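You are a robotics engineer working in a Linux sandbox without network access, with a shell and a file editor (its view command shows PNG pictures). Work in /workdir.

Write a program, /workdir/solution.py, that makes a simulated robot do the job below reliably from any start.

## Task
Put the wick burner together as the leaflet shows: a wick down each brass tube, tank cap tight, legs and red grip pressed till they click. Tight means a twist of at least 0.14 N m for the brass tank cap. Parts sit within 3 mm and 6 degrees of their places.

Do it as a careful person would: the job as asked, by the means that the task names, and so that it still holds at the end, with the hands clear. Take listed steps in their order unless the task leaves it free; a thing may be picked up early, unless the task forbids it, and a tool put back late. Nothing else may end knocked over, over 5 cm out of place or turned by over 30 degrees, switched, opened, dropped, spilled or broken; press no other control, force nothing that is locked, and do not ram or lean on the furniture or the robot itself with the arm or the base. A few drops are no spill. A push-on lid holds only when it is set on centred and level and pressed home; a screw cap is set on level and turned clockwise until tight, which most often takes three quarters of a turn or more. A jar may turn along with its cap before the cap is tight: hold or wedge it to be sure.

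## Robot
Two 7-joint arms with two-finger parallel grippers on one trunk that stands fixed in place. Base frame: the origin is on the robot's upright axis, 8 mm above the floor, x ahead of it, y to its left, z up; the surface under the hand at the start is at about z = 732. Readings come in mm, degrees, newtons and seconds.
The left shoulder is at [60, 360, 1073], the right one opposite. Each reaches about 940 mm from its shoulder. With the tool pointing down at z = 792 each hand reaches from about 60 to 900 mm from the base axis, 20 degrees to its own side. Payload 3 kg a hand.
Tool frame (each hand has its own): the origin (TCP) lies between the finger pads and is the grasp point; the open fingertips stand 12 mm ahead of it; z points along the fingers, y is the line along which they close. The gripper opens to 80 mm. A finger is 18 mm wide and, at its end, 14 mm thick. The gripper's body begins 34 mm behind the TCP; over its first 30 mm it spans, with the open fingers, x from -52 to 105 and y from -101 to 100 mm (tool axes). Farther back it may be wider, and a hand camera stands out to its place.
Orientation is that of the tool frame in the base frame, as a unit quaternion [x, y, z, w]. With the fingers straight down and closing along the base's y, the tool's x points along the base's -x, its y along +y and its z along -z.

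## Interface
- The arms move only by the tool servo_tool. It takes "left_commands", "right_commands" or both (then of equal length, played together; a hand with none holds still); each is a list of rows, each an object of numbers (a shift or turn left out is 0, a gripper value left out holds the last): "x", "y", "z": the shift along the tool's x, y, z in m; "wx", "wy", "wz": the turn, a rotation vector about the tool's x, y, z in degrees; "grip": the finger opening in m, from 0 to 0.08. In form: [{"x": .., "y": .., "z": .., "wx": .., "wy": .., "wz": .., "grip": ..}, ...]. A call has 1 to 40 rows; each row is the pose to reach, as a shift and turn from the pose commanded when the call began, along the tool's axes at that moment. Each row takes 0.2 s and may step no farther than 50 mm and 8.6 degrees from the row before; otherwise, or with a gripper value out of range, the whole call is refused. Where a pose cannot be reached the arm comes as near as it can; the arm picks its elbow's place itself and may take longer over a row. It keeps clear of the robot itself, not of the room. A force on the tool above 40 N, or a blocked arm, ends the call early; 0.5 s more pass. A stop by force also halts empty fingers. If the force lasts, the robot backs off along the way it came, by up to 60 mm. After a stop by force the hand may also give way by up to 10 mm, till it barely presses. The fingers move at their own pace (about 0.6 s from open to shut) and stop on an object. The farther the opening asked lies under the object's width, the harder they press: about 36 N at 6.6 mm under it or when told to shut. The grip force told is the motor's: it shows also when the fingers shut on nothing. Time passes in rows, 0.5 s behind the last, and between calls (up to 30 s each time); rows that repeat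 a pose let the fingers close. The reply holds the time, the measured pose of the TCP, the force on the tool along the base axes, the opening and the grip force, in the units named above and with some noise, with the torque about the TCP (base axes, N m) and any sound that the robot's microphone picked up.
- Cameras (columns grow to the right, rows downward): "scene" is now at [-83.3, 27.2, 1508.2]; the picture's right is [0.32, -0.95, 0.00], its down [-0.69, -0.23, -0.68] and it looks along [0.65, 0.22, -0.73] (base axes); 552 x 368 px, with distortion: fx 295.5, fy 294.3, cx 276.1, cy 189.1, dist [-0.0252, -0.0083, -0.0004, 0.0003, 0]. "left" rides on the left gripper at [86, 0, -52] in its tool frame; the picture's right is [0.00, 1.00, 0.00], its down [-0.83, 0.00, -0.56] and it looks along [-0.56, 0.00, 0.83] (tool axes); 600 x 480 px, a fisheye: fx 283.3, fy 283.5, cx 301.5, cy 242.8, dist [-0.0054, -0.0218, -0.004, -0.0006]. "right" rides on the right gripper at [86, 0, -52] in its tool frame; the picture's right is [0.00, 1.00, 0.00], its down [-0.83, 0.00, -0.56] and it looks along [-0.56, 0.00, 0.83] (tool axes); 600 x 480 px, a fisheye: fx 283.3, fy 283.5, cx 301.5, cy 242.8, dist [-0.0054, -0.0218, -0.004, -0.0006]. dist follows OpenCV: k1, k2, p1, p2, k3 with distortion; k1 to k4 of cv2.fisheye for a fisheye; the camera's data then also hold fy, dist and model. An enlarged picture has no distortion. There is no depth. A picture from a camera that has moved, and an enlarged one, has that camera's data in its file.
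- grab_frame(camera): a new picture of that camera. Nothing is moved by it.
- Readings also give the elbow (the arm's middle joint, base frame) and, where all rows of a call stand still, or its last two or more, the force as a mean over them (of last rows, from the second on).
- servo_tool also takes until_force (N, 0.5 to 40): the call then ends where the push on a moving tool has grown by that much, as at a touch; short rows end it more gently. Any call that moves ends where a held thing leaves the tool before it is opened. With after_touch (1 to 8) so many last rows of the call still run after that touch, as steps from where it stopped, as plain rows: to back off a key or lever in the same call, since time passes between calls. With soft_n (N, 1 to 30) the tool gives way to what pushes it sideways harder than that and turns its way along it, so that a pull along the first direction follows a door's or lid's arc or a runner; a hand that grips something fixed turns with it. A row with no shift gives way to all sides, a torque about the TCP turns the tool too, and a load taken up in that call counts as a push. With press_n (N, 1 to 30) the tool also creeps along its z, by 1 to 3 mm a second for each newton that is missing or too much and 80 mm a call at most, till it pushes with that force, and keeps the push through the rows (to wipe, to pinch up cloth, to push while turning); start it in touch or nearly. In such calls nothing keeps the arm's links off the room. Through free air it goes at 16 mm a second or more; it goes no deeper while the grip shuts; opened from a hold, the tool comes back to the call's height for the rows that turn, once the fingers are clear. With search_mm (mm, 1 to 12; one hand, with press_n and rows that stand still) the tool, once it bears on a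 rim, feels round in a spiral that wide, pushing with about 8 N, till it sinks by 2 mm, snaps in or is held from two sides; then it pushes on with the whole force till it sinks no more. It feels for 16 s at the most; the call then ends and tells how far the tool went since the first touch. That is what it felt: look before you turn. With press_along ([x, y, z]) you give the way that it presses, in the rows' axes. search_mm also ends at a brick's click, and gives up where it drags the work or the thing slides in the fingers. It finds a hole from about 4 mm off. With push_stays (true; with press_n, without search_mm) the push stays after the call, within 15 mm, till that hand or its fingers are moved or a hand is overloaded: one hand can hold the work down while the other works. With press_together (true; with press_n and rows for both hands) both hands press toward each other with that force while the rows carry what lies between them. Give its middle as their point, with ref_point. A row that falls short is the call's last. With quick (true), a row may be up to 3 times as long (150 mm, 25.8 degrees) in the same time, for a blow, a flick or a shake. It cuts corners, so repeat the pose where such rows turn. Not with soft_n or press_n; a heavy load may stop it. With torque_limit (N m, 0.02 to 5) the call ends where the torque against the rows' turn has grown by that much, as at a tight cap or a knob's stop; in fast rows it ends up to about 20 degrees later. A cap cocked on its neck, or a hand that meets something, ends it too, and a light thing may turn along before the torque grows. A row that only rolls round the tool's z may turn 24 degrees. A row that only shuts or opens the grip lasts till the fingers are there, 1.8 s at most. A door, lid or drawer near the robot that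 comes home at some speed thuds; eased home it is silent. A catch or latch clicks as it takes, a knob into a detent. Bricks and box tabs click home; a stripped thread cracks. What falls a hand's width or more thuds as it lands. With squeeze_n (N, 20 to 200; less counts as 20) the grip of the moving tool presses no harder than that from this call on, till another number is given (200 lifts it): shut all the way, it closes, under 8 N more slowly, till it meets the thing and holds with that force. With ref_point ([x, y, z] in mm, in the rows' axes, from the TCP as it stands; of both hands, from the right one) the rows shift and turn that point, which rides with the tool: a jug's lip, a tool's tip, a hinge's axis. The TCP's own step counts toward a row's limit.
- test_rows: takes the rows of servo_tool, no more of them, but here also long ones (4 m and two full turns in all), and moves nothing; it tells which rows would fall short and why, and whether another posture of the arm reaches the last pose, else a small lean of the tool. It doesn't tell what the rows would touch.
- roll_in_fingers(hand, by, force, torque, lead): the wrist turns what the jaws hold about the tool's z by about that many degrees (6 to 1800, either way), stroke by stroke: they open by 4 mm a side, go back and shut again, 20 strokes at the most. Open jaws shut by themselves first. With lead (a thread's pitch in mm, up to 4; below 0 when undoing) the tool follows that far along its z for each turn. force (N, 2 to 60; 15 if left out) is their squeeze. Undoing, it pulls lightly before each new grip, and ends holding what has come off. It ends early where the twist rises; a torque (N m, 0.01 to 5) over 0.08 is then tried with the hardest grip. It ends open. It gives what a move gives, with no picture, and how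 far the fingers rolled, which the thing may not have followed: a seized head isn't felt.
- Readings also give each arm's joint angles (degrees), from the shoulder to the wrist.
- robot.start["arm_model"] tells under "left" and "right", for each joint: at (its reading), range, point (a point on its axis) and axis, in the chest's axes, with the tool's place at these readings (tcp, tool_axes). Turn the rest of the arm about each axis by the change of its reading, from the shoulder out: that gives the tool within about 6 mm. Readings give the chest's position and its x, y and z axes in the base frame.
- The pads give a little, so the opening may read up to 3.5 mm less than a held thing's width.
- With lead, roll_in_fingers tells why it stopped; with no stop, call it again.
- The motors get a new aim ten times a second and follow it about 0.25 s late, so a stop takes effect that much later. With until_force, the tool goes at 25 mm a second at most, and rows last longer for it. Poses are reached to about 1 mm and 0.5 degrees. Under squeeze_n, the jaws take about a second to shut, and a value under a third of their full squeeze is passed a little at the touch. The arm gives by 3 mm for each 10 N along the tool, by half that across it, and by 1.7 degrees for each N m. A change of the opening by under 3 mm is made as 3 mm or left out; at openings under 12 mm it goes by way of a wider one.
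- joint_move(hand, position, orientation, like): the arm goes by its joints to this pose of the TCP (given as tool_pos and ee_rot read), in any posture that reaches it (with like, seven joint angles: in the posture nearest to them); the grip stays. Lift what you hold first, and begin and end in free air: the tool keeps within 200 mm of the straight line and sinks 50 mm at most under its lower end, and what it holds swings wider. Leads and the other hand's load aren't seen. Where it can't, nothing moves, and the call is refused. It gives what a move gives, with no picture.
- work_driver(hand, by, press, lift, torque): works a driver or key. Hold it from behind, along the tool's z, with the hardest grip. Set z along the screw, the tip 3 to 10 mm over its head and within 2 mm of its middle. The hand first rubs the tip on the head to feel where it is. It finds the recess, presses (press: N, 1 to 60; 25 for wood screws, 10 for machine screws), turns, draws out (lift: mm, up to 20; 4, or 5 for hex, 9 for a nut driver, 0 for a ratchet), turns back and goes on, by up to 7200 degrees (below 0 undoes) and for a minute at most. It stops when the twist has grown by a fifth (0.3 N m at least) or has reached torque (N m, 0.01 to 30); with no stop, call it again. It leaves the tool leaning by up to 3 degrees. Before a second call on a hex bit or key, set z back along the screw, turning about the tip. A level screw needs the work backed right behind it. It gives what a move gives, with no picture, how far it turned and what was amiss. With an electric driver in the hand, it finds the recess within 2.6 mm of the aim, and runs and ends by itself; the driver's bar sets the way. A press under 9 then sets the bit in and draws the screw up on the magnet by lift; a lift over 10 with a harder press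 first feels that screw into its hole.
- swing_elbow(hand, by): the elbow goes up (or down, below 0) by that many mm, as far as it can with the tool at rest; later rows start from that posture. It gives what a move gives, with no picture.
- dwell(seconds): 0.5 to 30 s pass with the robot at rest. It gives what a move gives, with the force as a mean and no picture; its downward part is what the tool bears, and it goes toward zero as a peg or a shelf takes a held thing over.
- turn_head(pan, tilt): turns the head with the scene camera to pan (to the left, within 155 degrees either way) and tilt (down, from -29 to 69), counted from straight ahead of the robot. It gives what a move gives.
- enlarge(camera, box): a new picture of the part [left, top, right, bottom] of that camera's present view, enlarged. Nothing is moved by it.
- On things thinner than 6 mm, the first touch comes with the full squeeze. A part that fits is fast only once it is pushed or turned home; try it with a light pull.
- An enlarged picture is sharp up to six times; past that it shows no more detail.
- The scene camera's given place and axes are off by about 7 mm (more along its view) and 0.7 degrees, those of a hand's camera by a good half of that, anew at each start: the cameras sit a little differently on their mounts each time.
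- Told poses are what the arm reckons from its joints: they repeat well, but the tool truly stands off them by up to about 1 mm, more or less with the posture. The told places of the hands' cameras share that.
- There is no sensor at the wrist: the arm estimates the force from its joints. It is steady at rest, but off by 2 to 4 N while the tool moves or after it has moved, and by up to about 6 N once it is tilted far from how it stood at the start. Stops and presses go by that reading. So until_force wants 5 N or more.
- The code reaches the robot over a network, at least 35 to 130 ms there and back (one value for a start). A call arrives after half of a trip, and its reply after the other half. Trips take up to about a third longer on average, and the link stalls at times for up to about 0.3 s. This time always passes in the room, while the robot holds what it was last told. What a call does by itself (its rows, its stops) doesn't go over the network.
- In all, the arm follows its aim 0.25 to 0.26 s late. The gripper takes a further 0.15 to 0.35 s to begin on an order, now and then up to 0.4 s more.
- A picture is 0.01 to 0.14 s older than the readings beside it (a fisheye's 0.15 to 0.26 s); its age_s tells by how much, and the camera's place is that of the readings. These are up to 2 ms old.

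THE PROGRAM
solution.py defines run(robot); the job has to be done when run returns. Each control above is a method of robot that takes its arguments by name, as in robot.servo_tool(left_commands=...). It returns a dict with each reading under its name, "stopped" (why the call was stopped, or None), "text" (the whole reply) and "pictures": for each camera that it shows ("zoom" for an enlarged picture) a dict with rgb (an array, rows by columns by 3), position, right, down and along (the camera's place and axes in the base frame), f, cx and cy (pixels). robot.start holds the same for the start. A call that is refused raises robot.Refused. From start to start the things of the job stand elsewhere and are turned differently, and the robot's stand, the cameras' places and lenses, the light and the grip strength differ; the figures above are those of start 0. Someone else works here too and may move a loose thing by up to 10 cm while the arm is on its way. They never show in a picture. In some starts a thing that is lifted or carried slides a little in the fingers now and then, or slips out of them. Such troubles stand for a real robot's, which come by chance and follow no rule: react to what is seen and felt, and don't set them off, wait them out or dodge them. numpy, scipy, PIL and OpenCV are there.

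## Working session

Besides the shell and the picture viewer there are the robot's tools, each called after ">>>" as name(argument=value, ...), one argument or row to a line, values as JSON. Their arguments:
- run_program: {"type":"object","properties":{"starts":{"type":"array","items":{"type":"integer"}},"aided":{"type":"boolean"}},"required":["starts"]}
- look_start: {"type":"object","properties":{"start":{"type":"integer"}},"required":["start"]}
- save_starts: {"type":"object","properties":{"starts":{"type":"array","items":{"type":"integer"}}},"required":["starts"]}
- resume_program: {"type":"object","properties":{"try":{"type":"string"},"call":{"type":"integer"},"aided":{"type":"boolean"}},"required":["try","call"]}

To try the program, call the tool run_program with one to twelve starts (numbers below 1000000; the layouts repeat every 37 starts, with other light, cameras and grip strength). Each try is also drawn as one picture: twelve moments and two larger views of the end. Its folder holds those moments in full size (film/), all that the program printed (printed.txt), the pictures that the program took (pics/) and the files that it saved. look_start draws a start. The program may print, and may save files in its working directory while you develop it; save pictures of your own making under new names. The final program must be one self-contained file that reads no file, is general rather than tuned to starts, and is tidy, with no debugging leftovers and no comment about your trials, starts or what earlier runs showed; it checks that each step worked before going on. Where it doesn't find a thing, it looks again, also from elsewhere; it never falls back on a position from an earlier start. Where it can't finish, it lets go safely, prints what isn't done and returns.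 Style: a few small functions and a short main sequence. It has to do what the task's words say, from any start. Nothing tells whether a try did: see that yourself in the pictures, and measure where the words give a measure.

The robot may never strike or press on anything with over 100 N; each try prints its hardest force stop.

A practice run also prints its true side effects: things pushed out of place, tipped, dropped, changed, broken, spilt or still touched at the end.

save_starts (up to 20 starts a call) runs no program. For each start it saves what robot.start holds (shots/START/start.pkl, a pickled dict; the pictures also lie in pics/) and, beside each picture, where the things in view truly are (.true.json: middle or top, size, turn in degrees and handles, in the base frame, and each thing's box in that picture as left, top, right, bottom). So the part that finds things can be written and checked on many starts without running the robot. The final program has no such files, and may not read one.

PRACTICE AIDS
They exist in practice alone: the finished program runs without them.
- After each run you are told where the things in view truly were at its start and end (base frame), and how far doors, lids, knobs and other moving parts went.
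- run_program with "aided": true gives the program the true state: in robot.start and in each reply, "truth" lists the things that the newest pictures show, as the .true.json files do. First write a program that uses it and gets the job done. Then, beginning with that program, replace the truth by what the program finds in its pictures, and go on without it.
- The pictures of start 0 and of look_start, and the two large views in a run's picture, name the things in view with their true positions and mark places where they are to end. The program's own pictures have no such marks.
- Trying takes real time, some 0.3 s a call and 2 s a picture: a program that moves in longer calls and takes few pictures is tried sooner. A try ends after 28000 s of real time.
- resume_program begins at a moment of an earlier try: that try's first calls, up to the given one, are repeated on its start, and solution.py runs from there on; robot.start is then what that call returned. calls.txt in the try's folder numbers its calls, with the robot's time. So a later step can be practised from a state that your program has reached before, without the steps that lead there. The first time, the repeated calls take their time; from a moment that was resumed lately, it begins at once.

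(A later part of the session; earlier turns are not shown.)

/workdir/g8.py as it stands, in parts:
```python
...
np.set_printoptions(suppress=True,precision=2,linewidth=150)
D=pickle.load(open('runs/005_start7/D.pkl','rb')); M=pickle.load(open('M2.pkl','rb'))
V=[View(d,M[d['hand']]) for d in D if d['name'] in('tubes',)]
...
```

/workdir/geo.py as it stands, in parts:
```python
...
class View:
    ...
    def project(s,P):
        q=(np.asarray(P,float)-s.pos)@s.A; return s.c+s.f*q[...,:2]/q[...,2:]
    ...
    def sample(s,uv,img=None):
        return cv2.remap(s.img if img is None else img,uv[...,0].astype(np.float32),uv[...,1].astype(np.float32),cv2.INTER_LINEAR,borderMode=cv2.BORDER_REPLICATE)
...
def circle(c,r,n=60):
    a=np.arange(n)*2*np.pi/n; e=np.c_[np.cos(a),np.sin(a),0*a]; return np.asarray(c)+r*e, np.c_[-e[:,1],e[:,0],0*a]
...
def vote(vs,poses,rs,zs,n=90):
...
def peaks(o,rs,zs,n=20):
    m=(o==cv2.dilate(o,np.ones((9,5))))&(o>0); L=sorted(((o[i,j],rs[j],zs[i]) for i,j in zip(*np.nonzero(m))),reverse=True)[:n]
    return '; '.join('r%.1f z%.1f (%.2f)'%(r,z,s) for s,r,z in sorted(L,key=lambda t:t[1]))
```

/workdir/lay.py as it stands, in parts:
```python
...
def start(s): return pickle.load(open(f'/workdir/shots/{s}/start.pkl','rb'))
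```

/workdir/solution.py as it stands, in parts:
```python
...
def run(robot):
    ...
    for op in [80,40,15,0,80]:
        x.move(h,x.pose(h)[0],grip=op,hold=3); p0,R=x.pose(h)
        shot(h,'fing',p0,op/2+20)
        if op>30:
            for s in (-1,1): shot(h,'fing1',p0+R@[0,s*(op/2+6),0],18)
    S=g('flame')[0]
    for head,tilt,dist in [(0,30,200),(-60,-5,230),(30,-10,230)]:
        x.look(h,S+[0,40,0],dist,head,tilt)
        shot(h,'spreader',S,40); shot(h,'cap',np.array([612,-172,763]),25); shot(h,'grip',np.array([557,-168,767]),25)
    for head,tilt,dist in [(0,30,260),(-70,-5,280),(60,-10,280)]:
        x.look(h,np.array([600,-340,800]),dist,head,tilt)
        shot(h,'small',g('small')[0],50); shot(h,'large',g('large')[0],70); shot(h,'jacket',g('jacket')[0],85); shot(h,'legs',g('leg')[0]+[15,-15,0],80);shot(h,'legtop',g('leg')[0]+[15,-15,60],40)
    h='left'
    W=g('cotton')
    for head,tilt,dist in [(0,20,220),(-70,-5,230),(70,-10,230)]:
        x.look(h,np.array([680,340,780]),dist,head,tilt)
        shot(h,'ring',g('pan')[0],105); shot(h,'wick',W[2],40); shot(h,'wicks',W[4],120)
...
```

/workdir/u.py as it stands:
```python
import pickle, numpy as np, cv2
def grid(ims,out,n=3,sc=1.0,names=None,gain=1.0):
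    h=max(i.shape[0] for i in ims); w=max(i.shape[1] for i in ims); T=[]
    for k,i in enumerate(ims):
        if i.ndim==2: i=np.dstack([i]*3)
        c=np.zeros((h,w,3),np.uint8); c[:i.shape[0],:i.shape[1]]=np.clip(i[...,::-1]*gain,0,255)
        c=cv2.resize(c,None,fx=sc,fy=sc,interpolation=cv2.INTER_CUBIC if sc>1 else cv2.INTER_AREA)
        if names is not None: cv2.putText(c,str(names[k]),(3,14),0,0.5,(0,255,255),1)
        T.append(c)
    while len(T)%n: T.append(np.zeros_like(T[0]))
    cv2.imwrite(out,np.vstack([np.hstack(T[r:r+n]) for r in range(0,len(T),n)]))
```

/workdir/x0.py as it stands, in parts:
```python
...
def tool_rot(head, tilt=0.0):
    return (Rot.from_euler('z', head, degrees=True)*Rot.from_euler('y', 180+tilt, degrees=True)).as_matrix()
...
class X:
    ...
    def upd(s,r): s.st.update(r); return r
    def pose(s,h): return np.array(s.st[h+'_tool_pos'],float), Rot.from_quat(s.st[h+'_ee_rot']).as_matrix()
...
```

View /workdir/v/a.png

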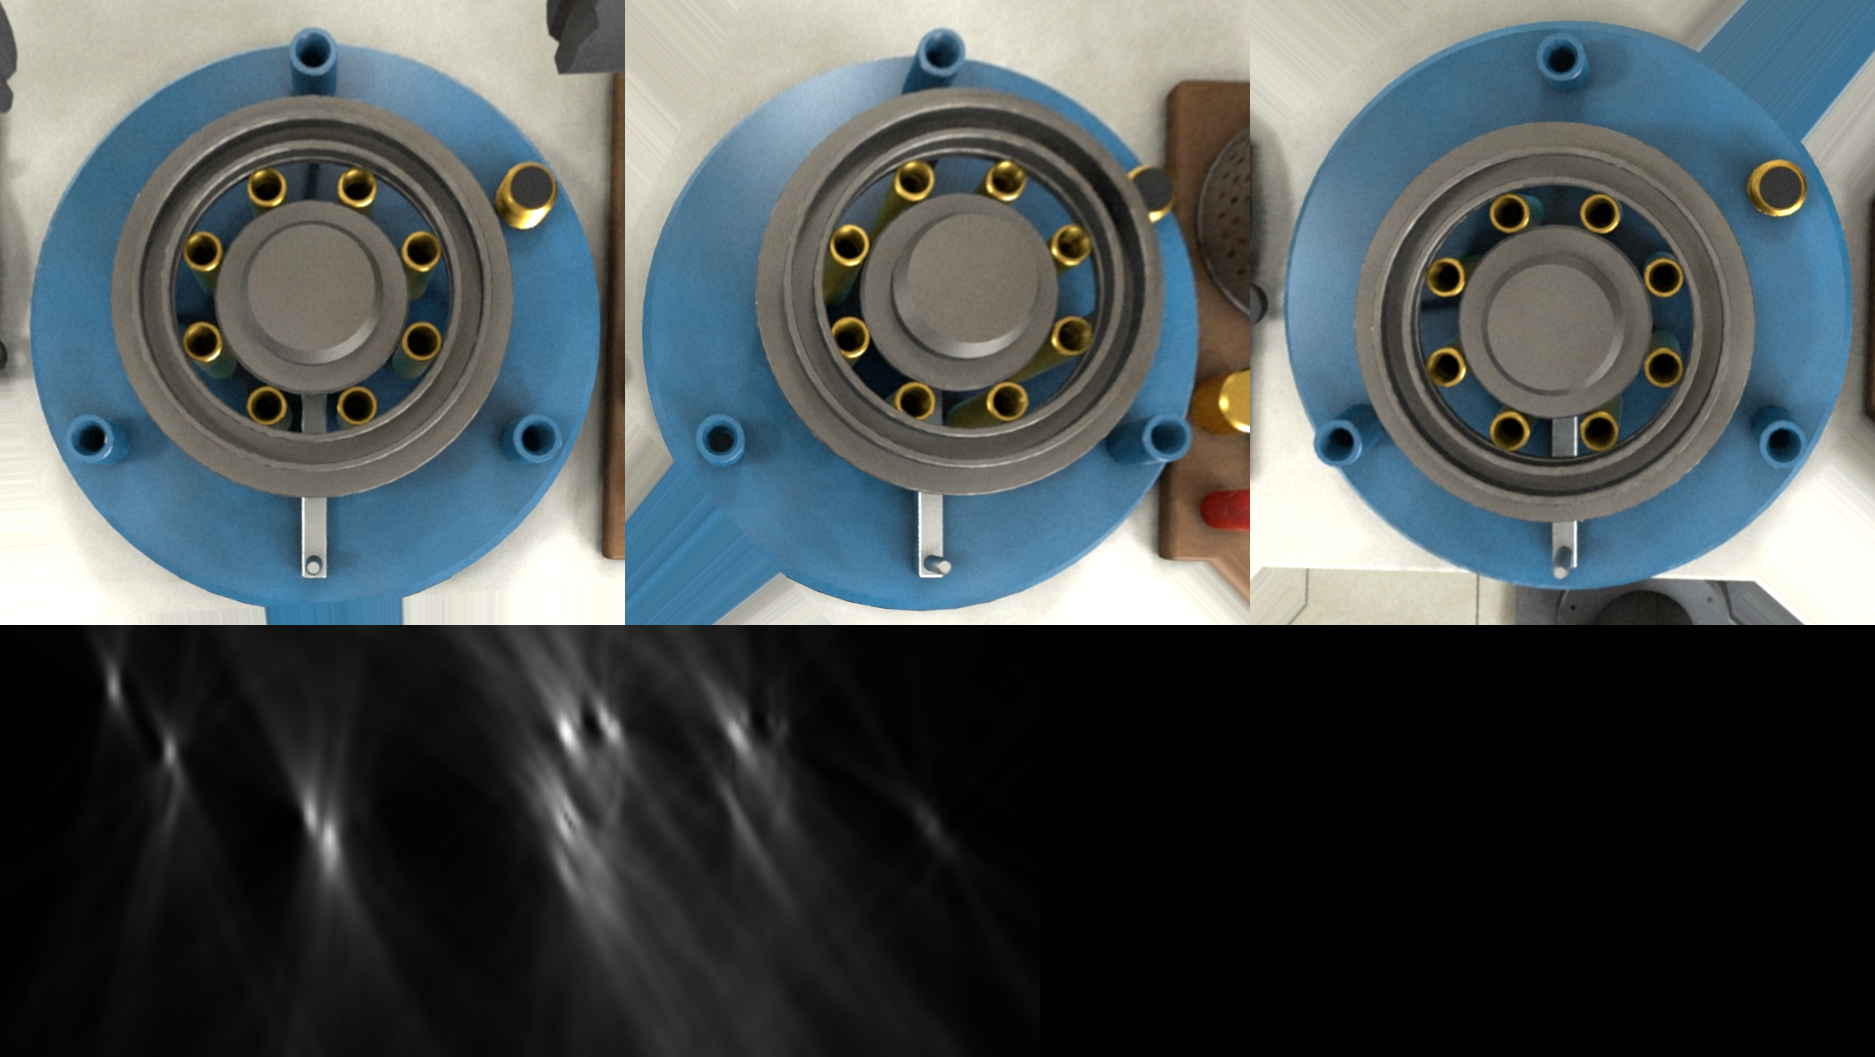

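```bash
cd /workdir; cat > g9.py <<'E'
from geo import *
np.set_printoptions(suppress=True,precision=2,linewidth=150)
D=pickle.load(open('runs/005_start7/D.pkl','rb')); M=pickle.load(open('M2.pkl','rb')); cs,y=pickle.load(open('cs.pkl','rb'))
G=lambda n:[View(d,M[d['hand']]) for d in D if d['name']==n]
def at(a,R): a=np.radians(a); return R*np.array([np.cos(a),np.sin(a),0])
def search(vs,c0s,span,rs,zs,step=.5):
    g=np.mgrid[-span:span+.01:step,-span:span+.01:step].reshape(2,-1).T; g=np.c_[g,0*g[:,0]]
    e,T=circle([0,0,0],1,36); tot=np.zeros((len(rs),len(zs),len(g)))
    for v,c in zip(vs,c0s):
        gx=cv2.Sobel(v.img,-1,1,0)/8; gy=cv2.Sobel(v.img,-1,0,1)/8
        for i,r in enumerate(rs):
            for j,z in enumerate(zs):
                P=c+[0,0,z]+g[:,None]+r*e; uv=v.project(P); t=v.project(P+.1*T)-uv; t/=np.linalg.norm(t,axis=2,keepdims=True)
                X,Y=v.sample(uv,gx),v.sample(uv,gy)
                a=np.linalg.norm(X*t[...,1:]-Y*t[...,:1],axis=2); h=np.linalg.norm(X*t[...,:1]+Y*t[...,1:],axis=2)
                tot[i,j]+=(np.sqrt(np.clip(a-2*h,0,16))*((uv>0)&(uv<599)).all(2)).mean(1)
    i,j,k=np.unravel_index(tot.argmax(),tot.shape); return g[k],rs[i],zs[j],tot.max()/len(vs)
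def side(v,c,r,z0,z1,sc):
    d=c-v.pos; d[2]=0; d/=np.linalg.norm(d); e=np.cross(d,[0,0,1])
    zz,rr=np.mgrid[z1:z0:-1/sc,-r:r:1/sc]; im=v.sample(v.project(c+rr[...,None]*e+zz[...,None]*[0,0,1]),v.rgb)
    im=(255*(im/255.)**.7).astype(np.uint8); st=5 if sc>5 else 10
    for z in range(0,int(z1),st):
        if z>z0: im[int((z1-z)*sc),::5]=(0,255,0); cv2.putText(im,str(z),(0,int((z1-z)*sc)),0,.35,(0,255,0),1)
    for x in range(-100,101,st):
        if abs(x)<r: im[::5 if x else 2,int((x+r)*sc)]=(0,255,0)
    return im
ims=[]
V=G('tank')
for n,a,R,rs,zs in [('sock',210,102,np.arange(5,10,.5),np.arange(58,70,1.)),('sock',330,102,np.arange(5,10,.5),np.arange(58,70,1.)),('sock',90,102,np.arange(5,10,.5),np.arange(58,70,1.)),('neck',30,100,np.arange(7,10,.5),np.arange(55,72,1.)),('pin',270,101,np.arange(1.5,3.1,.25),np.arange(58,76,1.))]:
    c0=[c+at(y+a,R) for c in cs]; g,r,z,s=search(V,c0,2.5,rs,zs); p=at(y+a,R)+g; print(n,np.linalg.norm(p),np.degrees(np.arctan2(p[1],p[0]))-y,r,z,s)
    rs=np.arange(1,14,.1); zs=np.arange(42,78,.25); print('   ',peaks(vote(V,[c+g for c in c0],rs,zs,36),rs,zs,6))
    if a in(210,30,270): ims+=[side(V[k],c0[k]+g,20,35,80,9) for k in ((3,) if a!=30 else (5,))]
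for n,c,span,rs,zs,H,W in [('cap',[612,-172,755],7,np.arange(12,15,.5),np.arange(10,20,1.),24,20),('grip',[557,-168,755],9,np.arange(5.5,8,.5),np.arange(18,32,1.),35,20),('spreader',[575,-225,755],2,np.arange(30,32,.5),np.arange(5,16,1.),35,35),('wick',[662,427,755],2,np.arange(2,4,.25),np.arange(48,52,1.),55,15),('legs',[529,-411,755],3,np.arange(6,8,.5),np.arange(128,140,1.),150,20),('large',[701,-221,755],2,np.arange(55,58,.5),np.arange(62,66,1.),70,62),('jacket',[715,-386,755],2,np.arange(64,69,.5),np.arange(86,90,1.),95,72)]:
    V=G(n); c=np.array(c,float); g,r,z,s=search(V,[c]*3,span,rs,zs); print(n,c+g,r,z,s)
    rs=np.arange(1,W,.2); zs=np.arange(-2,H,.5); print('   ',peaks(vote(V,[c+g]*3,rs,zs,48),rs,zs,8))
    if n not in('large','jacket'): ims+=[side(V[2],c+g,W,-8,H+5,min(400/(H+13),180/W))]
grid(ims,'v/a.png',4,1)
E
python3 g9.py
```

```text
sock 100.88197070157926 209.99817080723756 7.0 65.0 3.1376134211492985
    r3.0 z69.8 (1.25); r4.3 z67.8 (1.15); r5.2 z62.5 (2.81); r6.7 z64.8 (3.18); r9.2 z64.0 (2.33); r9.7 z47.0 (1.15)
sock 100.89047590765105 -30.07776320458585 6.5 66.0 3.4342593306252436
    r2.9 z57.8 (1.10); r4.5 z52.5 (1.07); r5.0 z55.5 (1.10); r6.6 z66.0 (3.46); r9.2 z65.5 (2.34); r9.3 z46.8 (1.44)
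sock 100.53610522639583 89.66193235285684 5.0 62.0 2.975324878152813
    r5.3 z62.5 (3.00); r6.6 z66.2 (2.64); r6.9 z65.2 (2.63); r9.3 z65.0 (2.17); r9.5 z53.8 (1.14); r10.0 z54.5 (1.14)
neck 100.44810190353994 29.873189540138327 8.5 60.0 3.489990303936311
    r7.3 z46.2 (0.93); r8.5 z60.2 (3.51); r11.2 z58.8 (2.16); r11.4 z49.2 (2.00); r11.7 z57.0 (2.13); r12.0 z55.0 (2.05)
pin 100.99999999999999 270.0 2.25 65.0 2.5570530464747456
    r2.2 z65.0 (2.55); r3.5 z59.0 (1.06); r3.6 z53.5 (1.98); r4.8 z50.2 (1.02); r5.3 z56.5 (1.25); r6.0 z47.5 (0.94)
cap [ 610.5 -171.5  755. ] 14.0 16.0 1.7556337393577497
    r1.8 z2.0 (0.64); r12.2 z18.0 (0.72); r14.0 z16.0 (1.75); r14.0 z-1.5 (0.79); r15.6 z14.5 (2.20); r15.6 z1.0 (1.03); r17.6 z12.0 (0.67); r18.6 z4.0 (0.63)
grip [ 557.5 -167.   755. ] 7.0 24.0 1.2539240195201404
    r7.0 z24.0 (1.32); r7.4 z9.0 (0.84); r8.2 z22.5 (0.95); r10.0 z12.0 (1.00); r10.0 z0.0 (0.89); r10.6 z19.0 (0.91); r11.4 z2.5 (1.20); r12.2 z16.0 (0.86)
spreader [ 575.5 -226.   755. ] 31.0 9.0 2.032246212937789
    r4.6 z21.5 (0.64); r5.2 z10.0 (0.78); r6.0 z27.5 (0.97); r6.6 z11.5 (1.50); r6.6 z33.5 (0.59); r7.6 z18.5 (0.81); r8.2 z25.5 (1.50); r31.0 z9.5 (2.12)
wick [662.  427.5 755. ] 3.25 50.0 1.1333221656081907
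    r1.6 z13.0 (0.79); r3.2 z50.0 (1.18); r3.8 z48.5 (1.12); r4.0 z17.5 (1.94); r4.6 z18.0 (1.98); r5.2 z18.0 (1.88); r8.0 z16.5 (1.46); r8.2 z-0.5 (1.07)
legs [ 528.5 -413.   755. ] 7.0 134.0 1.5905170948249208
    r1.2 z148.0 (1.57); r3.4 z136.5 (1.00); r3.4 z144.0 (0.96); r5.6 z136.5 (1.29); r7.0 z134.5 (1.83); r8.6 z23.0 (1.03); r10.4 z27.0 (1.55); r10.8 z2.5 (0.94)
large [ 699. -222.  755.] 55.0 64.0 2.2415824102280935
    r52.6 z66.5 (1.35); r54.4 z62.0 (2.19); r54.4 z0.0 (1.38); r55.2 z64.0 (2.25); r56.0 z0.0 (1.67); r56.2 z63.0 (1.91); r56.8 z62.0 (1.88); r57.0 z-1.0 (1.37)
jacket [ 715.5 -387.   755. ] 68.5 87.0 2.1886005362392766
    r62.6 z2.5 (1.19); r65.4 z87.0 (2.08); r65.4 z-0.5 (1.22); r66.6 z89.0 (2.13); r66.8 z-2.0 (1.37); r68.6 z87.0 (2.12); r70.6 z84.0 (1.48); r71.6 z83.5 (1.42)
```

View /workdir/v/a.png

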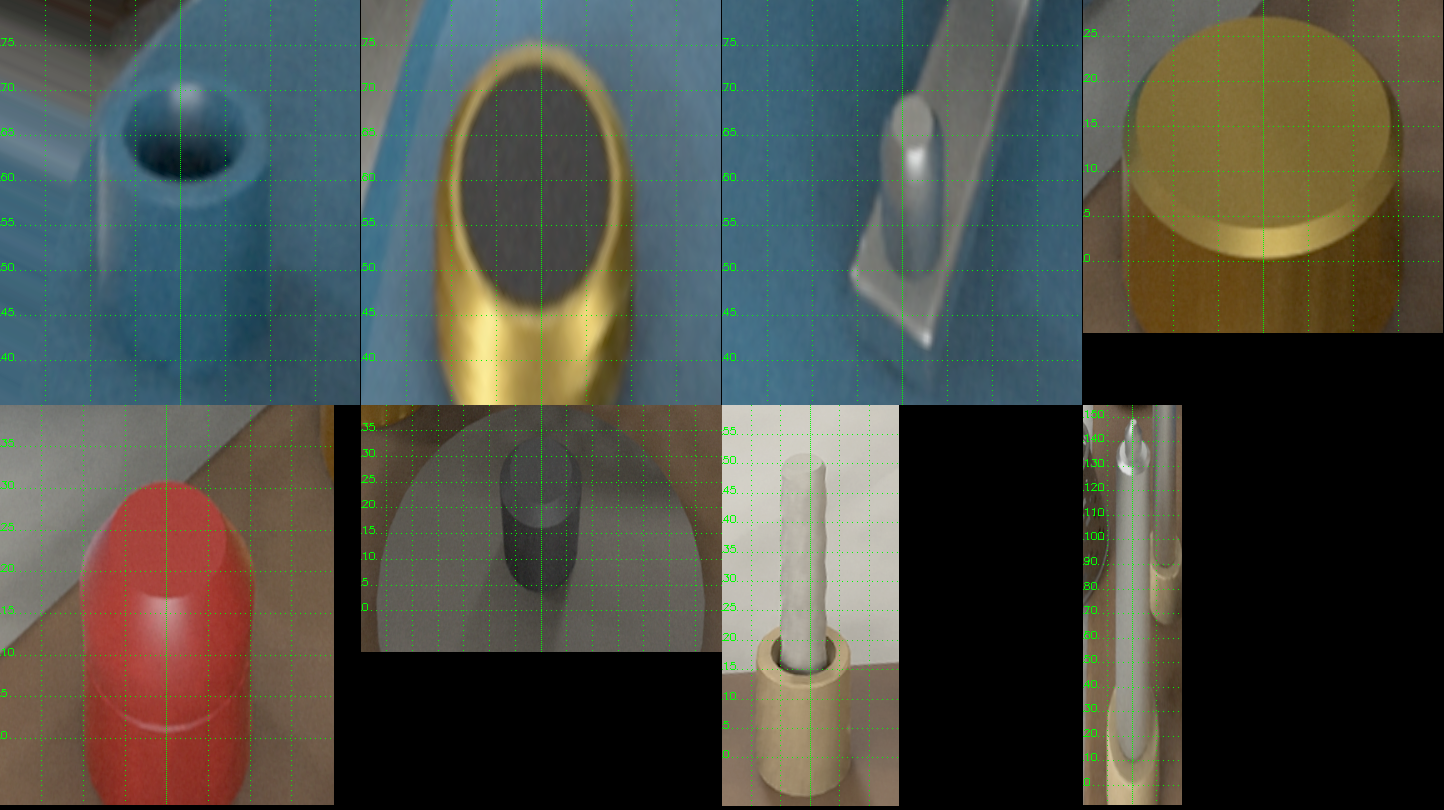

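```bash
cd /workdir
cat > x1.py <<'E'
LOG=open('log.txt','w')
def log(*a): print(*a,file=LOG,flush=True)
np.set_printoptions(suppress=True,precision=2,linewidth=200)
class Y(X):
    def __init__(s,robot):
        super().__init__(robot); s.cmd={h:s.pose(h) for h in('left','right')}; s.D=[]
    def move(s,h,pos=None,R=None,step=40,grip=None,hold=0,**kw):
        p0,R0=s.cmd[h]
        if R is None: R=R0
        if pos is None: pos=p0
        pos=np.array(pos,float); d=R0.T@(pos-p0); w=Rot.from_matrix(R0.T@R).as_rotvec(degrees=True)
        n=int(max(1,np.ceil(np.linalg.norm(d)/step),np.ceil(np.linalg.norm(w)/8)))
        rows=[dict(zip(['x','y','z','wx','wy','wz'],map(float,np.r_[d/1000,w]*min(i,n)/n))) for i in range(1,n+1+hold)]
        if grip is not None: rows[0]['grip']=grip/1000
        r=s.upd(s.r.servo_tool(**{h+'_commands':rows},**kw)); s.cmd[h]=(pos,R)
        log(h[0],pos,'err',s.pose(h)[0]-pos,Rot.from_matrix(s.pose(h)[1]@R.T).as_rotvec(degrees=True),'F',r[h+'_wrist_force'],'op',r[h+'_opening'],r[h+'_gripper_force'],r['time'],{k:v for k,v in r.items() if (k not in s.r.start and 'allow' not in k) or (k=='stopped' and v)})
        if r['stopped'] or 'press_n' in kw: s.cmd[h]=s.pose(h)
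        return r
    def fine(s,h,pos,R):
        s.move(h,pos,R)
        for i in range(2):
            e=np.array(pos)-s.pose(h)[0]
            if np.linalg.norm(e)>.4: s.move(h,s.cmd[h][0]+e)
        s.cmd[h]=(np.array(pos,float),R)
    def shot(s,h,name,P,rad):
        p0,R=s.pose(h); p=dict(s.r.start['pictures'][h]); p.update(position=p0+R@[86,0,-52],right=R@[0,1,0],down=R@[-.826,0,-.563],along=R@[-.563,0,.826])
        u,v=project(p,P); half=max(48,283*rad/np.linalg.norm(P-p['position']))
        r=s.r.enlarge(camera=h,box=[max(0,int(u-half)),max(0,int(v-half)),min(600,int(u+half)),min(480,int(v+half))]); z=r['pictures']['zoom']
        s.D.append(dict(z,name=name,hand=h,tp=p0,tR=R,opening=s.st[h+'_opening'])); pickle.dump(s.D,open('D.pkl','wb'))
        t=min(r['truth'],key=lambda t:np.linalg.norm(np.array(t['centre'])-P)); log('   shot',len(s.D)-1,name,t['name'],t['centre'],t['tilt'],t['yaw'],t['foot_top_z'])
E
cat x0.py x1.py > solution.py; cat >> solution.py <<'E'
def run(robot):
    x=Y(robot); h='left'; Z=np.array([0,0,1.]); C=np.array([645.5,-5.1,745])
    x.move('right',[450,-400,1090])
    x.move(h,[600,400,900])
    for i in range(6): x.move(h,x.cmd[h][0]+[.3,0,0])
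    for i in range(4): x.move(h,x.cmd[h][0]+[-.3,.3,0])
    x.move(h,hold=5);x.move(h,hold=5)
    for k,(tilt,dx,head) in enumerate([(0,0,0),(0,1.5,0),(0,3,0),(-10,0,0),(-18,0,0),(25,0,90)]):
        log('--',tilt,dx)
        w=np.array([602.2,432.6,755])+k*np.array([29.89,-2.6,0]); R=tool_rot(head,tilt); off=-R@[dx,0,3]
        x.move(h,w+90*Z,R,grip=20); x.fine(h,w+70*Z+off,R)
        x.move(h,w+45*Z+off,step=10)
        x.move(h,grip=0,squeeze_n=20)
        x.move(h,w+140*Z,step=20)
        p,R1=x.pose(h); x.shot(h,'held',p-20*Z,35)
        a=np.radians(-93.6+22.5+45*k); t=C+[43*np.cos(a),43*np.sin(a),80]
        x.move(h,t+70*Z); x.fine(h,t+50*Z+off,R); x.shot(h,'over',t+15*Z,35)
        x.move(h,t+20*Z+off,step=3,until_force=6)
        x.move(h,grip=16); x.move(h,t+70*Z); x.shot(h,'in',t,35)
E
```

```text
(no output)
```

>>> run_program(
  starts=[7],
  aided=true,
)

```text
start 7: the program ran to its end; ended at 129 s after 115 calls; force stops 0; side effects: none; picture: runs/006_start7/film.png
truly, at the start (base frame, mm): wick burner tank middle [645.0, -5.0, 789.0], turned -93.0 degrees; cotton wick middle [602.0, 432.0, 780.0], turned -5.0 degrees; cotton wick middle [632.0, 430.0, 780.0], turned -5.0 degrees; cotton wick middle [662.0, 427.0, 780.0], turned -5.0 degrees; cotton wick middle [692.0, 424.0, 780.0], turned -5.0 degrees; cotton wick middle [722.0, 422.0, 780.0], turned -5.0 degrees; cotton wick middle [752.0, 419.0, 780.0], turned -5.0 degrees; cotton wick middle [782.0, 417.0, 780.0], turned -5.0 degrees; cotton wick middle [812.0, 414.0, 780.0], turned -5.0 degrees; small pierced sleeve middle [493.0, -337.0, 783.0], turned -112.0 degrees; large pierced sleeve middle [701.0, -221.0, 787.0], turned 175.0 degrees; burner jacket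 middle [715.0, -386.0, 799.0], turned 8.0 degrees; flame spreader middle [575.0, -225.0, 768.0], turned 175.0 degrees; pan ring middle [708.0, 243.0, 767.0], turned -89.0 degrees; burner leg middle [529.0, -411.0, 832.0], turned 175.0 degrees; burner leg middle [578.0, -416.0, 832.0], turned 175.0 degrees
truly, at the end (base frame, mm): wick burner tank middle [645.0, -5.0, 789.0], turned -94.0 degrees; cotton wick middle [659.0, -46.0, 818.0], turned -5.0 degrees; cotton wick middle [684.0, -24.0, 818.0], turned -5.0 degrees; cotton wick middle [686.0, 8.0, 818.0], turned -5.0 degrees; cotton wick middle [665.0, 33.0, 818.0], turned -5.0 degrees; cotton wick middle [632.0, 35.0, 818.0], turned -6.0 degrees; cotton wick middle [607.0, 14.0, 818.0], turned -5.0 degrees; cotton wick middle [782.0, 417.0, 780.0], turned -5.0 degrees; cotton wick middle [812.0, 414.0, 780.0], turned -5.0 degrees; small pierced sleeve middle [493.0, -337.0, 783.0], turned -112.0 degrees; large pierced sleeve middle [701.0, -221.0, 787.0], turned 175.0 degrees; burner jacket middle [715.0, -386.0, 799.0], turned 8.0 degrees; flame spreader middle [575.0, -225.0, 768.0], turned 175.0 degrees; pan ring middle [708.0, 243.0, 767.0], turned -89.0 degrees; burner leg middle [529.0, -411.0, 832.0], turned 175.0 degrees; burner leg middle [578.0, -416.0, 832.0], turned 175.0 degrees
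```

```bash
cd /workdir; R=$(ls -d runs/* | tail -1); cut -c1-260 $R/log.txt | tr -s ' '; cat > show.py <<'E'
import sys
from u import *
D=pickle.load(open(sys.argv[1]+'/D.pkl','rb')); I=eval(sys.argv[4]) if len(sys.argv)>4 else range(len(D))
grid([D[i]['rgb'] for i in I],'/workdir/v/a.png',int(sys.argv[2]),float(sys.argv[3]),[f"{i} {D[i]['name']}" for i in I])
E
python3 show.py $R 6 .5
```

```text
r [ 450. -400. 1090.] err [-0.4 0.4 -0.5] [ 0.11 -0.11 0. ] F [-0.9, -0.9, 0.4] op 80.0 0.1 2.0 {}
l [600. 400. 900.] err [0.1 0.9 0.5] [0. 0. 0.] F [0.6, 0.0, -0.6] op 80.0 0.1 3.7 {}
l [600.3 400. 900. ] err [-0.4 0.7 0.3] [0. 0. 0.] F [0.6, 0.1, -1.0] op 80.0 0.1 4.5 {}
l [600.6 400. 900. ] err [-0.6 0.7 0.4] [0. 0. 0.] F [0.6, 0.2, -1.2] op 80.0 0.1 5.3 {}
l [600.9 400. 900. ] err [0.2 0.5 0.4] [0. 0. 0.] F [0.4, 0.3, -1.1] op 80.0 0.1 6.0 {}
l [601.2 400. 900. ] err [-0.2 0.4 0.3] [0. 0. 0.] F [0.7, 0.3, -1.1] op 80.0 0.0 6.8 {}
l [601.5 400. 900. ] err [-0.5 0.5 0.4] [0. 0. 0.] F [0.5, 0.1, -1.0] op 80.0 0.1 7.6 {}
l [601.8 400. 900. ] err [-0.8 0.5 0.4] [0. 0. 0.] F [0.5, 0.2, -0.9] op 80.0 0.0 8.3 {}
l [601.5 400.3 900. ] err [-0.5 0.2 0.4] [0. 0. 0.] F [0.6, 0.1, -0.9] op 80.0 0.1 9.1 {}
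l [601.2 400.6 900. ] err [-0.2 -0.1 0.4] [0. 0. 0.] F [0.6, 0.3, -1.0] op 80.0 0.0 9.9 {}
l [600.9 400.9 900. ] err [ 0.1 -0.4 0.4] [0. 0. 0.] F [0.8, 0.1, -1.1] op 80.0 0.0 10.7 {}
l [600.6 401.2 900. ] err [0.4 0.5 0.2] [0. 0. 0.] F [0.4, 0.3, -1.2] op 80.0 0.1 11.4 {}
l [600.6 401.2 900. ] err [-0.5 0.4 0.2] [0. 0. 0.] F [0.7, 0.4, -1.1] op 80.0 0.0 13.2 {'left_mean force': [0.6, 0.34, -1.03], 'right_mean force': [-1.89, 0.46, 0.21]}
l [600.6 401.2 900. ] err [-0.5 0.4 0.2] [0. 0. 0.] F [0.5, 0.3, -1.0] op 80.0 0.1 14.9 {'left_mean force': [0.58, 0.38, -1.06], 'right_mean force': [-1.91, 0.52, 0.24]}
-- 0 0
l [602.2 432.6 845. ] err [-0.5 0.5 0. ] [-0.11 -0.23 -0.23] F [1.1, -0.2, -0.2] op 19.8 0.1 16.4 {}
l [602.2 432.6 828. ] err [-0.4 0.7 0.3] [-0.11 -0.23 -0.23] F [0.4, 0.4, 1.9] op 19.8 0.1 17.2 {}
l [602.6 431.9 827.7] err [-0.8 0.2 0.2] [-0.11 -0.23 -0.23] F [0.1, 0.7, 2.1] op 19.8 0.0 18.0 {}
l [603. 432.4 827.8] err [-0.4 0.8 0.3] [-0.11 -0.23 -0.23] F [0.1, 0.7, 2.6] op 19.8 0.0 18.7 {}
l [602.2 432.6 803. ] err [ 0.4 0.1 -0.1] [-0.11 -0.23 -0.23] F [0.3, 0.9, -0.4] op 19.8 0.0 19.9 {}
l [602.2 432.6 803. ] err [ 0.4 0.2 -0.2] [-0.11 -0.23 -0.23] F [0.1, 0.9, -0.3] op 6.7 21.4 21.3 {'left_mean force': [0.29, 1.02, -0.33], 'right_mean force': [-2.03, -0.7, -0.47]}
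l [602.2 432.6 895. ] err [ 0.1 -0.1 0. ] [-0.11 -0.23 -0.23] F [2.6, 0.1, 0.9] op 6.4 21.5 22.8 {}
 shot 0 held cotton wick [602.0, 432.0, 872.0] 0 -5.0 [847.0, 897.0]
l [659.43 -45.78 895. ] err [ 0.37 0.18 -0.5 ] [ 0.23 -0.23 -0.11] F [1.7, 1.2, -0.8] op 6.4 21.3 26.1 {}
l [659.43 -45.78 878. ] err [ 0.17 -0.02 -1. ] [ 0. -0.23 -0.23] F [1.1, -0.3, 1.1] op 6.4 21.0 27.0 {}
l [659.26 -45.76 879. ] err [ 0.54 0.06 -0.5 ] [ 0. -0.23 -0.23] F [1.0, 0.3, 1.0] op 6.4 21.3 27.8 {}
l [658.89 -45.85 878.5 ] err [0.91 0.15 0. ] [ 0. -0.23 -0.23] F [1.0, 0.1, 1.0] op 6.4 21.5 28.5 {}
 shot 1 over cotton wick [659.0, -46.0, 856.0] 0 -5.0 [831.0, 881.0]
l [659.43 -45.78 848. ] err [-0.23 0.08 0. ] [ 0. -0.23 -0.23] F [0.3, -0.1, 0.0] op 6.4 21.2 31.1 {}
l [659.43 -45.78 848. ] err [-0.23 0.08 0.1 ] [ 0. -0.23 -0.23] F [0.4, 0.0, 0.0] op 15.4 0.0 32.1 {'left_mean force': [0.52, 0.11, -0.07], 'right_mean force': [-1.75, 0.68, 0.9]}
l [659.43 -45.78 895. ] err [-0.43 -0.02 -0.9 ] [ 0. -0.23 -0.23] F [1.5, 0.0, -1.5] op 15.4 0.1 33.1 {}
 shot 2 in cotton wick [659.0, -46.0, 818.0] 0 -5.0 [793.0, 843.0]
-- 0 1.5
l [632.09 430. 845. ] err [-0.49 0.1 0.2 ] [-0.23 0.34 -0.23] F [1.0, -0.2, -0.6] op 19.5 0.1 36.1 {}
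l [633.59 430. 828. ] err [-0.29 0.3 -0.1 ] [-0.11 0.34 -0.23] F [2.1, 0.6, -0.1] op 19.5 0.1 37.0 {}
l [633.88 429.7 828.1 ] err [-0.68 0.5 0.1 ] [-0.11 0.34 -0.23] F [2.0, 0.5, -0.1] op 19.5 0.1 37.7 {}
l [634.27 429.5 827.9 ] err [ 0.13 -0.2 0.2 ] [-0.11 0.34 -0.23] F [2.0, 1.4, -0.2] op 19.5 0.1 38.5 {}
l [633.59 430. 803. ] err [ 0.51 -0.7 0.3 ] [-0.11 0.34 -0.23] F [0.6, 1.7, 1.2] op 19.5 0.0 39.7 {}
l [633.59 430. 803. ] err [ 0.21 -0.5 0.3 ] [-0.11 0.11 -0.11] F [0.6, 1.1, 0.7] op 6.4 23.7 41.0 {'left_mean force': [0.6, 1.14, 0.96], 'right_mean force': [-1.24, 0.37, -0.05]}
l [632.09 430. 895. ] err [ 0.61 -0.3 0.6 ] [-0.11 0.11 -0.23] F [2.5, 2.4, 0.7] op 6.4 23.1 42.6 {}
 shot 3 held cotton wick [631.0, 430.0, 873.0] 1 -5.0 [848.0, 898.0]
l [684.12 -24.02 895. ] err [ 0.38 -0.38 -0.4 ] [ 0.11 0.23 -0.11] F [1.1, 0.9, -1.3] op 6.4 23.8 45.6 {}
l [685.62 -24.02 878. ] err [ 0.78 -0.78 0.3 ] [-0.11 0.11 -0.11] F [0.5, 0.5, 0.4] op 6.4 23.8 46.4 {}
l [684.83 -23.23 877.7 ] err [ 0.47 -0.47 0.2 ] [ 0. 0.11 -0.11] F [1.0, 0.7, -0.1] op 6.4 23.1 47.2 {}
l [685.15 -23.55 877.8 ] err [ 0.15 -0.15 0.1 ] [ 0. 0.11 -0.11] F [0.8, 0.7, -0.1] op 6.4 23.5 48.0 {}
 shot 4 over cotton wick [683.0, -24.0, 855.0] 0 -5.0 [830.0, 880.0]
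l [685.62 -24.02 848. ] err [ 0.28 0.32 -0.4 ] [ 0. 0.11 -0.23] F [1.6, -0.5, 0.0] op 6.4 23.4 50.6 {}
l [685.62 -24.02 848. ] err [ 0.38 0.42 -0.6 ] [ 0. 0.11 -0.11] F [1.9, -0.6, 0.1] op 15.4 0.1 51.8 {'left_mean force': [1.64, -0.7, 0.01], 'right_mean force': [-3.0, -0.04, 1.88]}
l [684.12 -24.02 895. ] err [-0.42 0.62 -0.1 ] [ 0. 0.11 -0.23] F [2.2, -0.6, 0.2] op 15.4 0.0 52.7 {}
 shot 5 in cotton wick [684.0, -24.0, 818.0] 0 -5.0 [793.0, 843.0]
-- 0 3
l [661.98 427.4 845. ] err [-0.58 -0.1 -0.1 ] [-0.23 0.11 -0.23] F [2.0, 0.6, -0.1] op 19.5 0.1 55.8 {}
l [664.98 427.4 828. ] err [-0.38 0.4 0.3 ] [-0.11 0.11 -0.23] F [1.2, 2.1, 0.3] op 19.5 0.1 56.5 {}
l [665.36 427. 827.7 ] err [0.04 0.7 0.3 ] [-0.11 0.11 -0.23] F [1.1, 1.4, 0.4] op 19.5 0.1 57.3 {}
l [664.94 426.7 827.7 ] err [ 0.46 -0.3 0.3 ] [-0.11 0.11 -0.23] F [1.1, 1.1, 0.2] op 19.5 0.3 58.1 {}
l [664.98 427.4 803. ] err [-0.18 -0.9 -0.2 ] [-0.11 0.11 -0.23] F [3.0, 1.8, 0.2] op 19.5 0.0 59.2 {}
l [664.98 427.4 803. ] err [-0.28 -0.9 -0.5 ] [-0.11 0.11 -0.23] F [3.0, 2.1, 0.2] op 6.4 25.0 60.6 {'left_mean force': [2.97, 1.95, 0.17], 'right_mean force': [-2.83, -0.51, 0.32]}
l [661.98 427.4 895. ] err [-0.58 -1. -0.4 ] [-0.11 0.11 -0.11] F [0.9, -1.1, -1.1] op 6.4 24.8 62.2 {}
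 shot 6 held cotton wick [659.0, 426.0, 872.0] 0 -5.0 [847.0, 897.0]
l [686.18 8.83 895. ] err [-0.28 -0.73 -1.3 ] [ 0.23 0.23 -0.11] F [1.9, -0.1, -0.8] op 6.4 24.5 65.0 {}
l [689.18 8.83 878. ] err [ 0.72 -1.13 0.1 ] [-0.11 0. -0.11] F [1.5, -0.9, 0.8] op 6.4 24.0 65.8 {}
l [688.46 9.96 877.9 ] err [ 0.14 -0.36 -0.3 ] [ 0. 0.11 -0.23] F [1.6, -0.5, 0.8] op 6.4 24.8 66.5 {}
l [689.05 9.19 878.3 ] err [-0.35 -0.79 -1. ] [ 0. 0.11 -0.23] F [1.3, 0.0, 0.4] op 6.4 24.8 67.3 {}
 shot 7 over cotton wick [686.0, 8.0, 855.0] 0 -5.0 [830.0, 880.0]
l [689.18 8.83 848. ] err [ 0.12 -0.53 0.3 ] [ 0. 0.11 -0.23] F [0.1, 0.1, 0.9] op 6.4 25.3 69.9 {}
l [689.18 8.83 848. ] err [ 0.22 -0.53 0.2 ] [ 0. 0.11 -0.23] F [0.4, 0.0, 0.9] op 16.6 0.0 70.9 {'left_mean force': [0.4, 0.14, 0.69], 'right_mean force': [-0.68, 1.17, 0.55]}
l [686.18 8.83 895. ] err [ 0.12 -0.33 -0.8 ] [ 0. 0.11 -0.23] F [1.2, 0.2, -0.9] op 16.6 0.0 71.9 {}
 shot 8 in cotton wick [686.0, 8.0, 818.0] 0 -5.0 [793.0, 843.0]
-- -10 0
l [691.87 424.8 845. ] err [ 0.63 -0.3 -0.5 ] [-0.1 -0.1 -0.12] F [2.4, 0.5, 0.8] op 20.5 0.0 74.7 {}
l [691.35 424.8 827.95] err [ 0.25 -0.1 0.35] [ 0. -0.1 0. ] F [0.6, 0.8, 1.0] op 20.5 0.1 75.5 {}
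l [691.1 424.9 827.61] err [ 0.3 -0.2 0.29] [ 0. -0.1 0. ] F [0.0, 0.7, 0.0] op 20.5 0.1 76.2 {}
l [691.35 424.8 802.95] err [-0.15 -0.1 -0.45] [ 0. -0.1 0. ] F [1.6, 1.3, 0.7] op 20.5 0.0 77.4 {}
l [691.35 424.8 802.95] err [-0.25 0. -0.45] [ 0. -0.1 0. ] F [1.5, 1.4, 0.9] op 6.4 21.8 79.0 {'left_mean force': [1.38, 1.29, 0.87], 'right_mean force': [-2.32, 0.68, -0.4]}
l [691.87 424.8 895. ] err [-0.37 -0.4 -0.7 ] [0. 0.02 0. ] F [0.7, 1.4, -0.4] op 6.4 21.3 80.6 {}
 shot 9 held cotton wick [692.0, 424.0, 872.0] 0 -5.0 [847.0, 897.0]
l [664.42 33.52 895. ] err [ 0.18 -0.12 -0.5 ] [0.23 0.02 0.02] F [0.8, 1.1, -0.5] op 6.4 21.9 83.2 {}
l [663.9 33.52 877.95] err [-0.1 -0.82 0.35] [ 0. -0.1 0. ] F [1.7, -1.4, -0.4] op 6.4 22.2 84.0 {}
l [663.99 34.33 877.61] err [-0.39 -0.43 -0.61] [ 0.11 -0.1 0.01] F [1.4, -1.6, 0.0] op 6.4 22.0 84.7 {}
l [664.29 33.95 878.56] err [-0.49 -0.15 -0.36] [ 0. -0.1 0. ] F [1.4, -1.7, 0.0] op 6.4 22.2 85.5 {}
 shot 10 over cotton wick [664.0, 34.0, 856.0] 0 -5.0 [831.0, 881.0]
l [663.9 33.52 847.95] err [0.2 0.18 0.25] [ 0.11 -0.1 0.01] F [0.8, 0.4, 0.2] op 6.4 22.5 88.1 {}
l [663.9 33.52 847.95] err [0.3 0.18 0.25] [ 0.11 -0.1 0.01] F [0.8, 0.5, 0.1] op 15.4 0.1 89.1 {'left_mean force': [0.88, 0.45, 0.29], 'right_mean force': [-2.45, -0.42, -0.24]}
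l [664.42 33.52 895. ] err [-0.42 -0.22 -0.4 ] [ 0.11 -0.1 0.01] F [0.1, 0.1, 0.5] op 15.4 0.0 90.1 {}
 shot 11 in cotton wick [665.0, 33.0, 818.0] 0 -5.0 [793.0, 843.0]
-- -18 0
l [721.76 422.2 845. ] err [0.54 0.2 0.1 ] [-0.32 0.17 -0.17] F [-0.4, 0.0, 0.0] op 19.5 0.1 92.7 {}
l [720.83 422.2 827.85] err [0.57 0.2 1.25] [-0.21 0.17 -0.15] F [0.8, 0.7, -0.8] op 19.5 0.2 93.5 {}
l [720.27 422. 826.61] err [0.53 0.4 0.09] [-0.23 0.17 -0.04] F [1.6, 0.2, -0.8] op 19.5 0.1 94.3 {}
l [720.3 421.8 827.76] err [0.4 0.3 0.24] [-0.23 0.17 -0.04] F [2.1, 0.6, -0.9] op 19.5 0.0 95.0 {}
l [720.83 422.2 802.85] err [-0.03 -0. 0.35] [-0.21 0.17 -0.15] F [-0.5, -0.8, 0.5] op 19.5 0.0 96.2 {}
l [720.83 422.2 802.85] err [-0.03 -0. 0.25] [-0.21 0.17 -0.15] F [-0.5, -0.8, 0.1] op 6.4 24.0 97.6 {'left_mean force': [-0.36, -0.59, 0.34], 'right_mean force': [-1.66, -2.18, 0.4]}
l [721.76 422.2 895. ] err [-0.26 0.1 -0.2 ] [-0.23 0.28 -0.04] F [1.6, 0.0, 0.2] op 6.4 24.2 99.1 {}
 shot 12 held cotton wick [723.0, 422.0, 872.0] 1 -5.0 [847.0, 897.0]
l [631.57 35.58 895. ] err [-0.07 0.22 0.2 ] [-0.02 0.17 0.11] F [3.5, 0.7, -0.4] op 6.4 24.0 101.8 {}
l [630.64 35.58 877.85] err [-0.44 -0.18 0.85] [-0.1 0.05 -0.13] F [1.7, 0.1, -0.1] op 6.4 23.9 102.5 {}
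l [631.09 35.76 877.01] err [-0.69 0.24 -0.41] [-0.1 0.17 -0.13] F [1.5, 0.7, 0.1] op 6.4 24.9 103.3 {}
l [631.33 35.35 878.26] err [-0.23 0.15 0.54] [-0.21 0.17 -0.15] F [0.7, 1.1, 0.1] op 6.4 23.9 104.1 {}
 shot 13 over cotton wick [632.0, 35.0, 856.0] 0 -5.0 [831.0, 881.0]
l [630.64 35.58 847.85] err [ 0.36 -0.48 0.95] [-0.21 0.17 -0.15] F [0.4, 0.2, 1.9] op 6.4 23.7 106.9 {}
l [630.64 35.58 847.85] err [ 0.36 -0.48 0.95] [-0.21 0.17 -0.15] F [0.8, -0.3, 1.4] op 15.4 0.1 107.9 {'left_mean force': [0.64, -0.15, 1.55], 'right_mean force': [-1.39, -0.46, 0.85]}
l [631.57 35.58 895. ] err [ 0.43 -0.08 1. ] [-0.21 0.17 -0.15] F [1.0, 0.8, -0.8] op 15.4 0.1 108.8 {}
 shot 14 in cotton wick [632.0, 35.0, 818.0] 0 -6.0 [793.0, 843.0]
-- 25 0
l [751.65 419.6 845. ] err [-0.15 -0.2 0.4 ] [0.01 0.21 0.2 ] F [1.5, 1.9, -0.3] op 19.5 0.0 112.2 {}
l [751.65 420.87 827.72] err [ 0.55 -0.47 -0.12] [-0.07 0.25 0.03] F [0.5, -1.2, 1.9] op 19.5 0.1 113.2 {}
l [751.1 421.34 827.84] err [0.2 0.16 0.36] [0.01 0.18 0.04] F [0.9, -1.0, 1.4] op 19.5 0.1 113.9 {}
l [751.45 420.7 827.36] err [ 0.65 -0.6 0.64] [0.01 0.33 0.01] F [1.2, -0.3, 1.6] op 19.5 0.1 114.7 {}
l [751.65 420.87 802.72] err [ 0.65 -0.87 0.48] [0.01 0.18 0.04] F [1.4, -0.2, -0.2] op 19.5 0.0 115.9 {}
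l [751.65 420.87 802.72] err [ 0.15 -0.67 -0.02] [0.01 0.18 0.04] F [1.2, -0.1, -0.1] op 6.4 24.9 117.2 {'left_mean force': [1.49, -0.15, -0.32], 'right_mean force': [-0.94, 1.47, 0.56]}
l [751.65 419.6 895. ] err [ 0.05 -0.3 0.4 ] [0.17 0.18 0.04] F [1.3, 0.6, 0.2] op 6.4 24.3 118.9 {}
 shot 15 held cotton wick [752.0, 418.0, 873.0] 0 -5.0 [848.0, 898.0]
l [606.88 13.82 895. ] err [ 1.12 -0.02 0.2 ] [0.17 0.21 0.2 ] F [1.6, 1.2, -1.1] op 6.4 24.2 121.8 {}
l [606.88 15.09 877.72] err [-0.08 -0.89 1.08] [0.01 0.18 0.04] F [0.8, -0.3, -0.4] op 6.4 24.5 122.5 {}
l [606.97 15.97 876.64] err [ 0.03 -0.17 0.16] [0.01 0.18 0.04] F [-0.2, -0.9, -1.2] op 6.4 24.6 123.3 {}
l [606.85 15.26 877.56] err [ 0.35 -0.66 0.54] [0.09 0.25 0.03] F [-0.1, 0.3, -1.4] op 6.4 24.7 124.1 {}
 shot 16 over cotton wick [607.0, 14.0, 855.0] 0 -5.0 [830.0, 880.0]
l [606.88 15.09 847.72] err [ 0.32 -0.19 -0.12] [0.01 0.18 0.04] F [1.0, 0.0, 0.3] op 6.4 24.8 126.9 {}
l [606.88 15.09 847.72] err [ 0.32 -0.29 -0.12] [0.01 0.18 0.04] F [1.1, -0.1, 0.4] op 16.6 0.0 127.9 {'left_mean force': [1.13, -0.19, 0.42], 'right_mean force': [-1.64, 1.25, 0.04]}
l [606.88 13.82 895. ] err [ 0.72 -0.42 -0.8 ] [0.17 0.18 0.04] F [2.3, 0.5, 0.4] op 16.6 0.0 128.9 {}
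 shot 17 in cotton wick [607.0, 14.0, 818.0] 0 -5.0 [793.0, 843.0]
```

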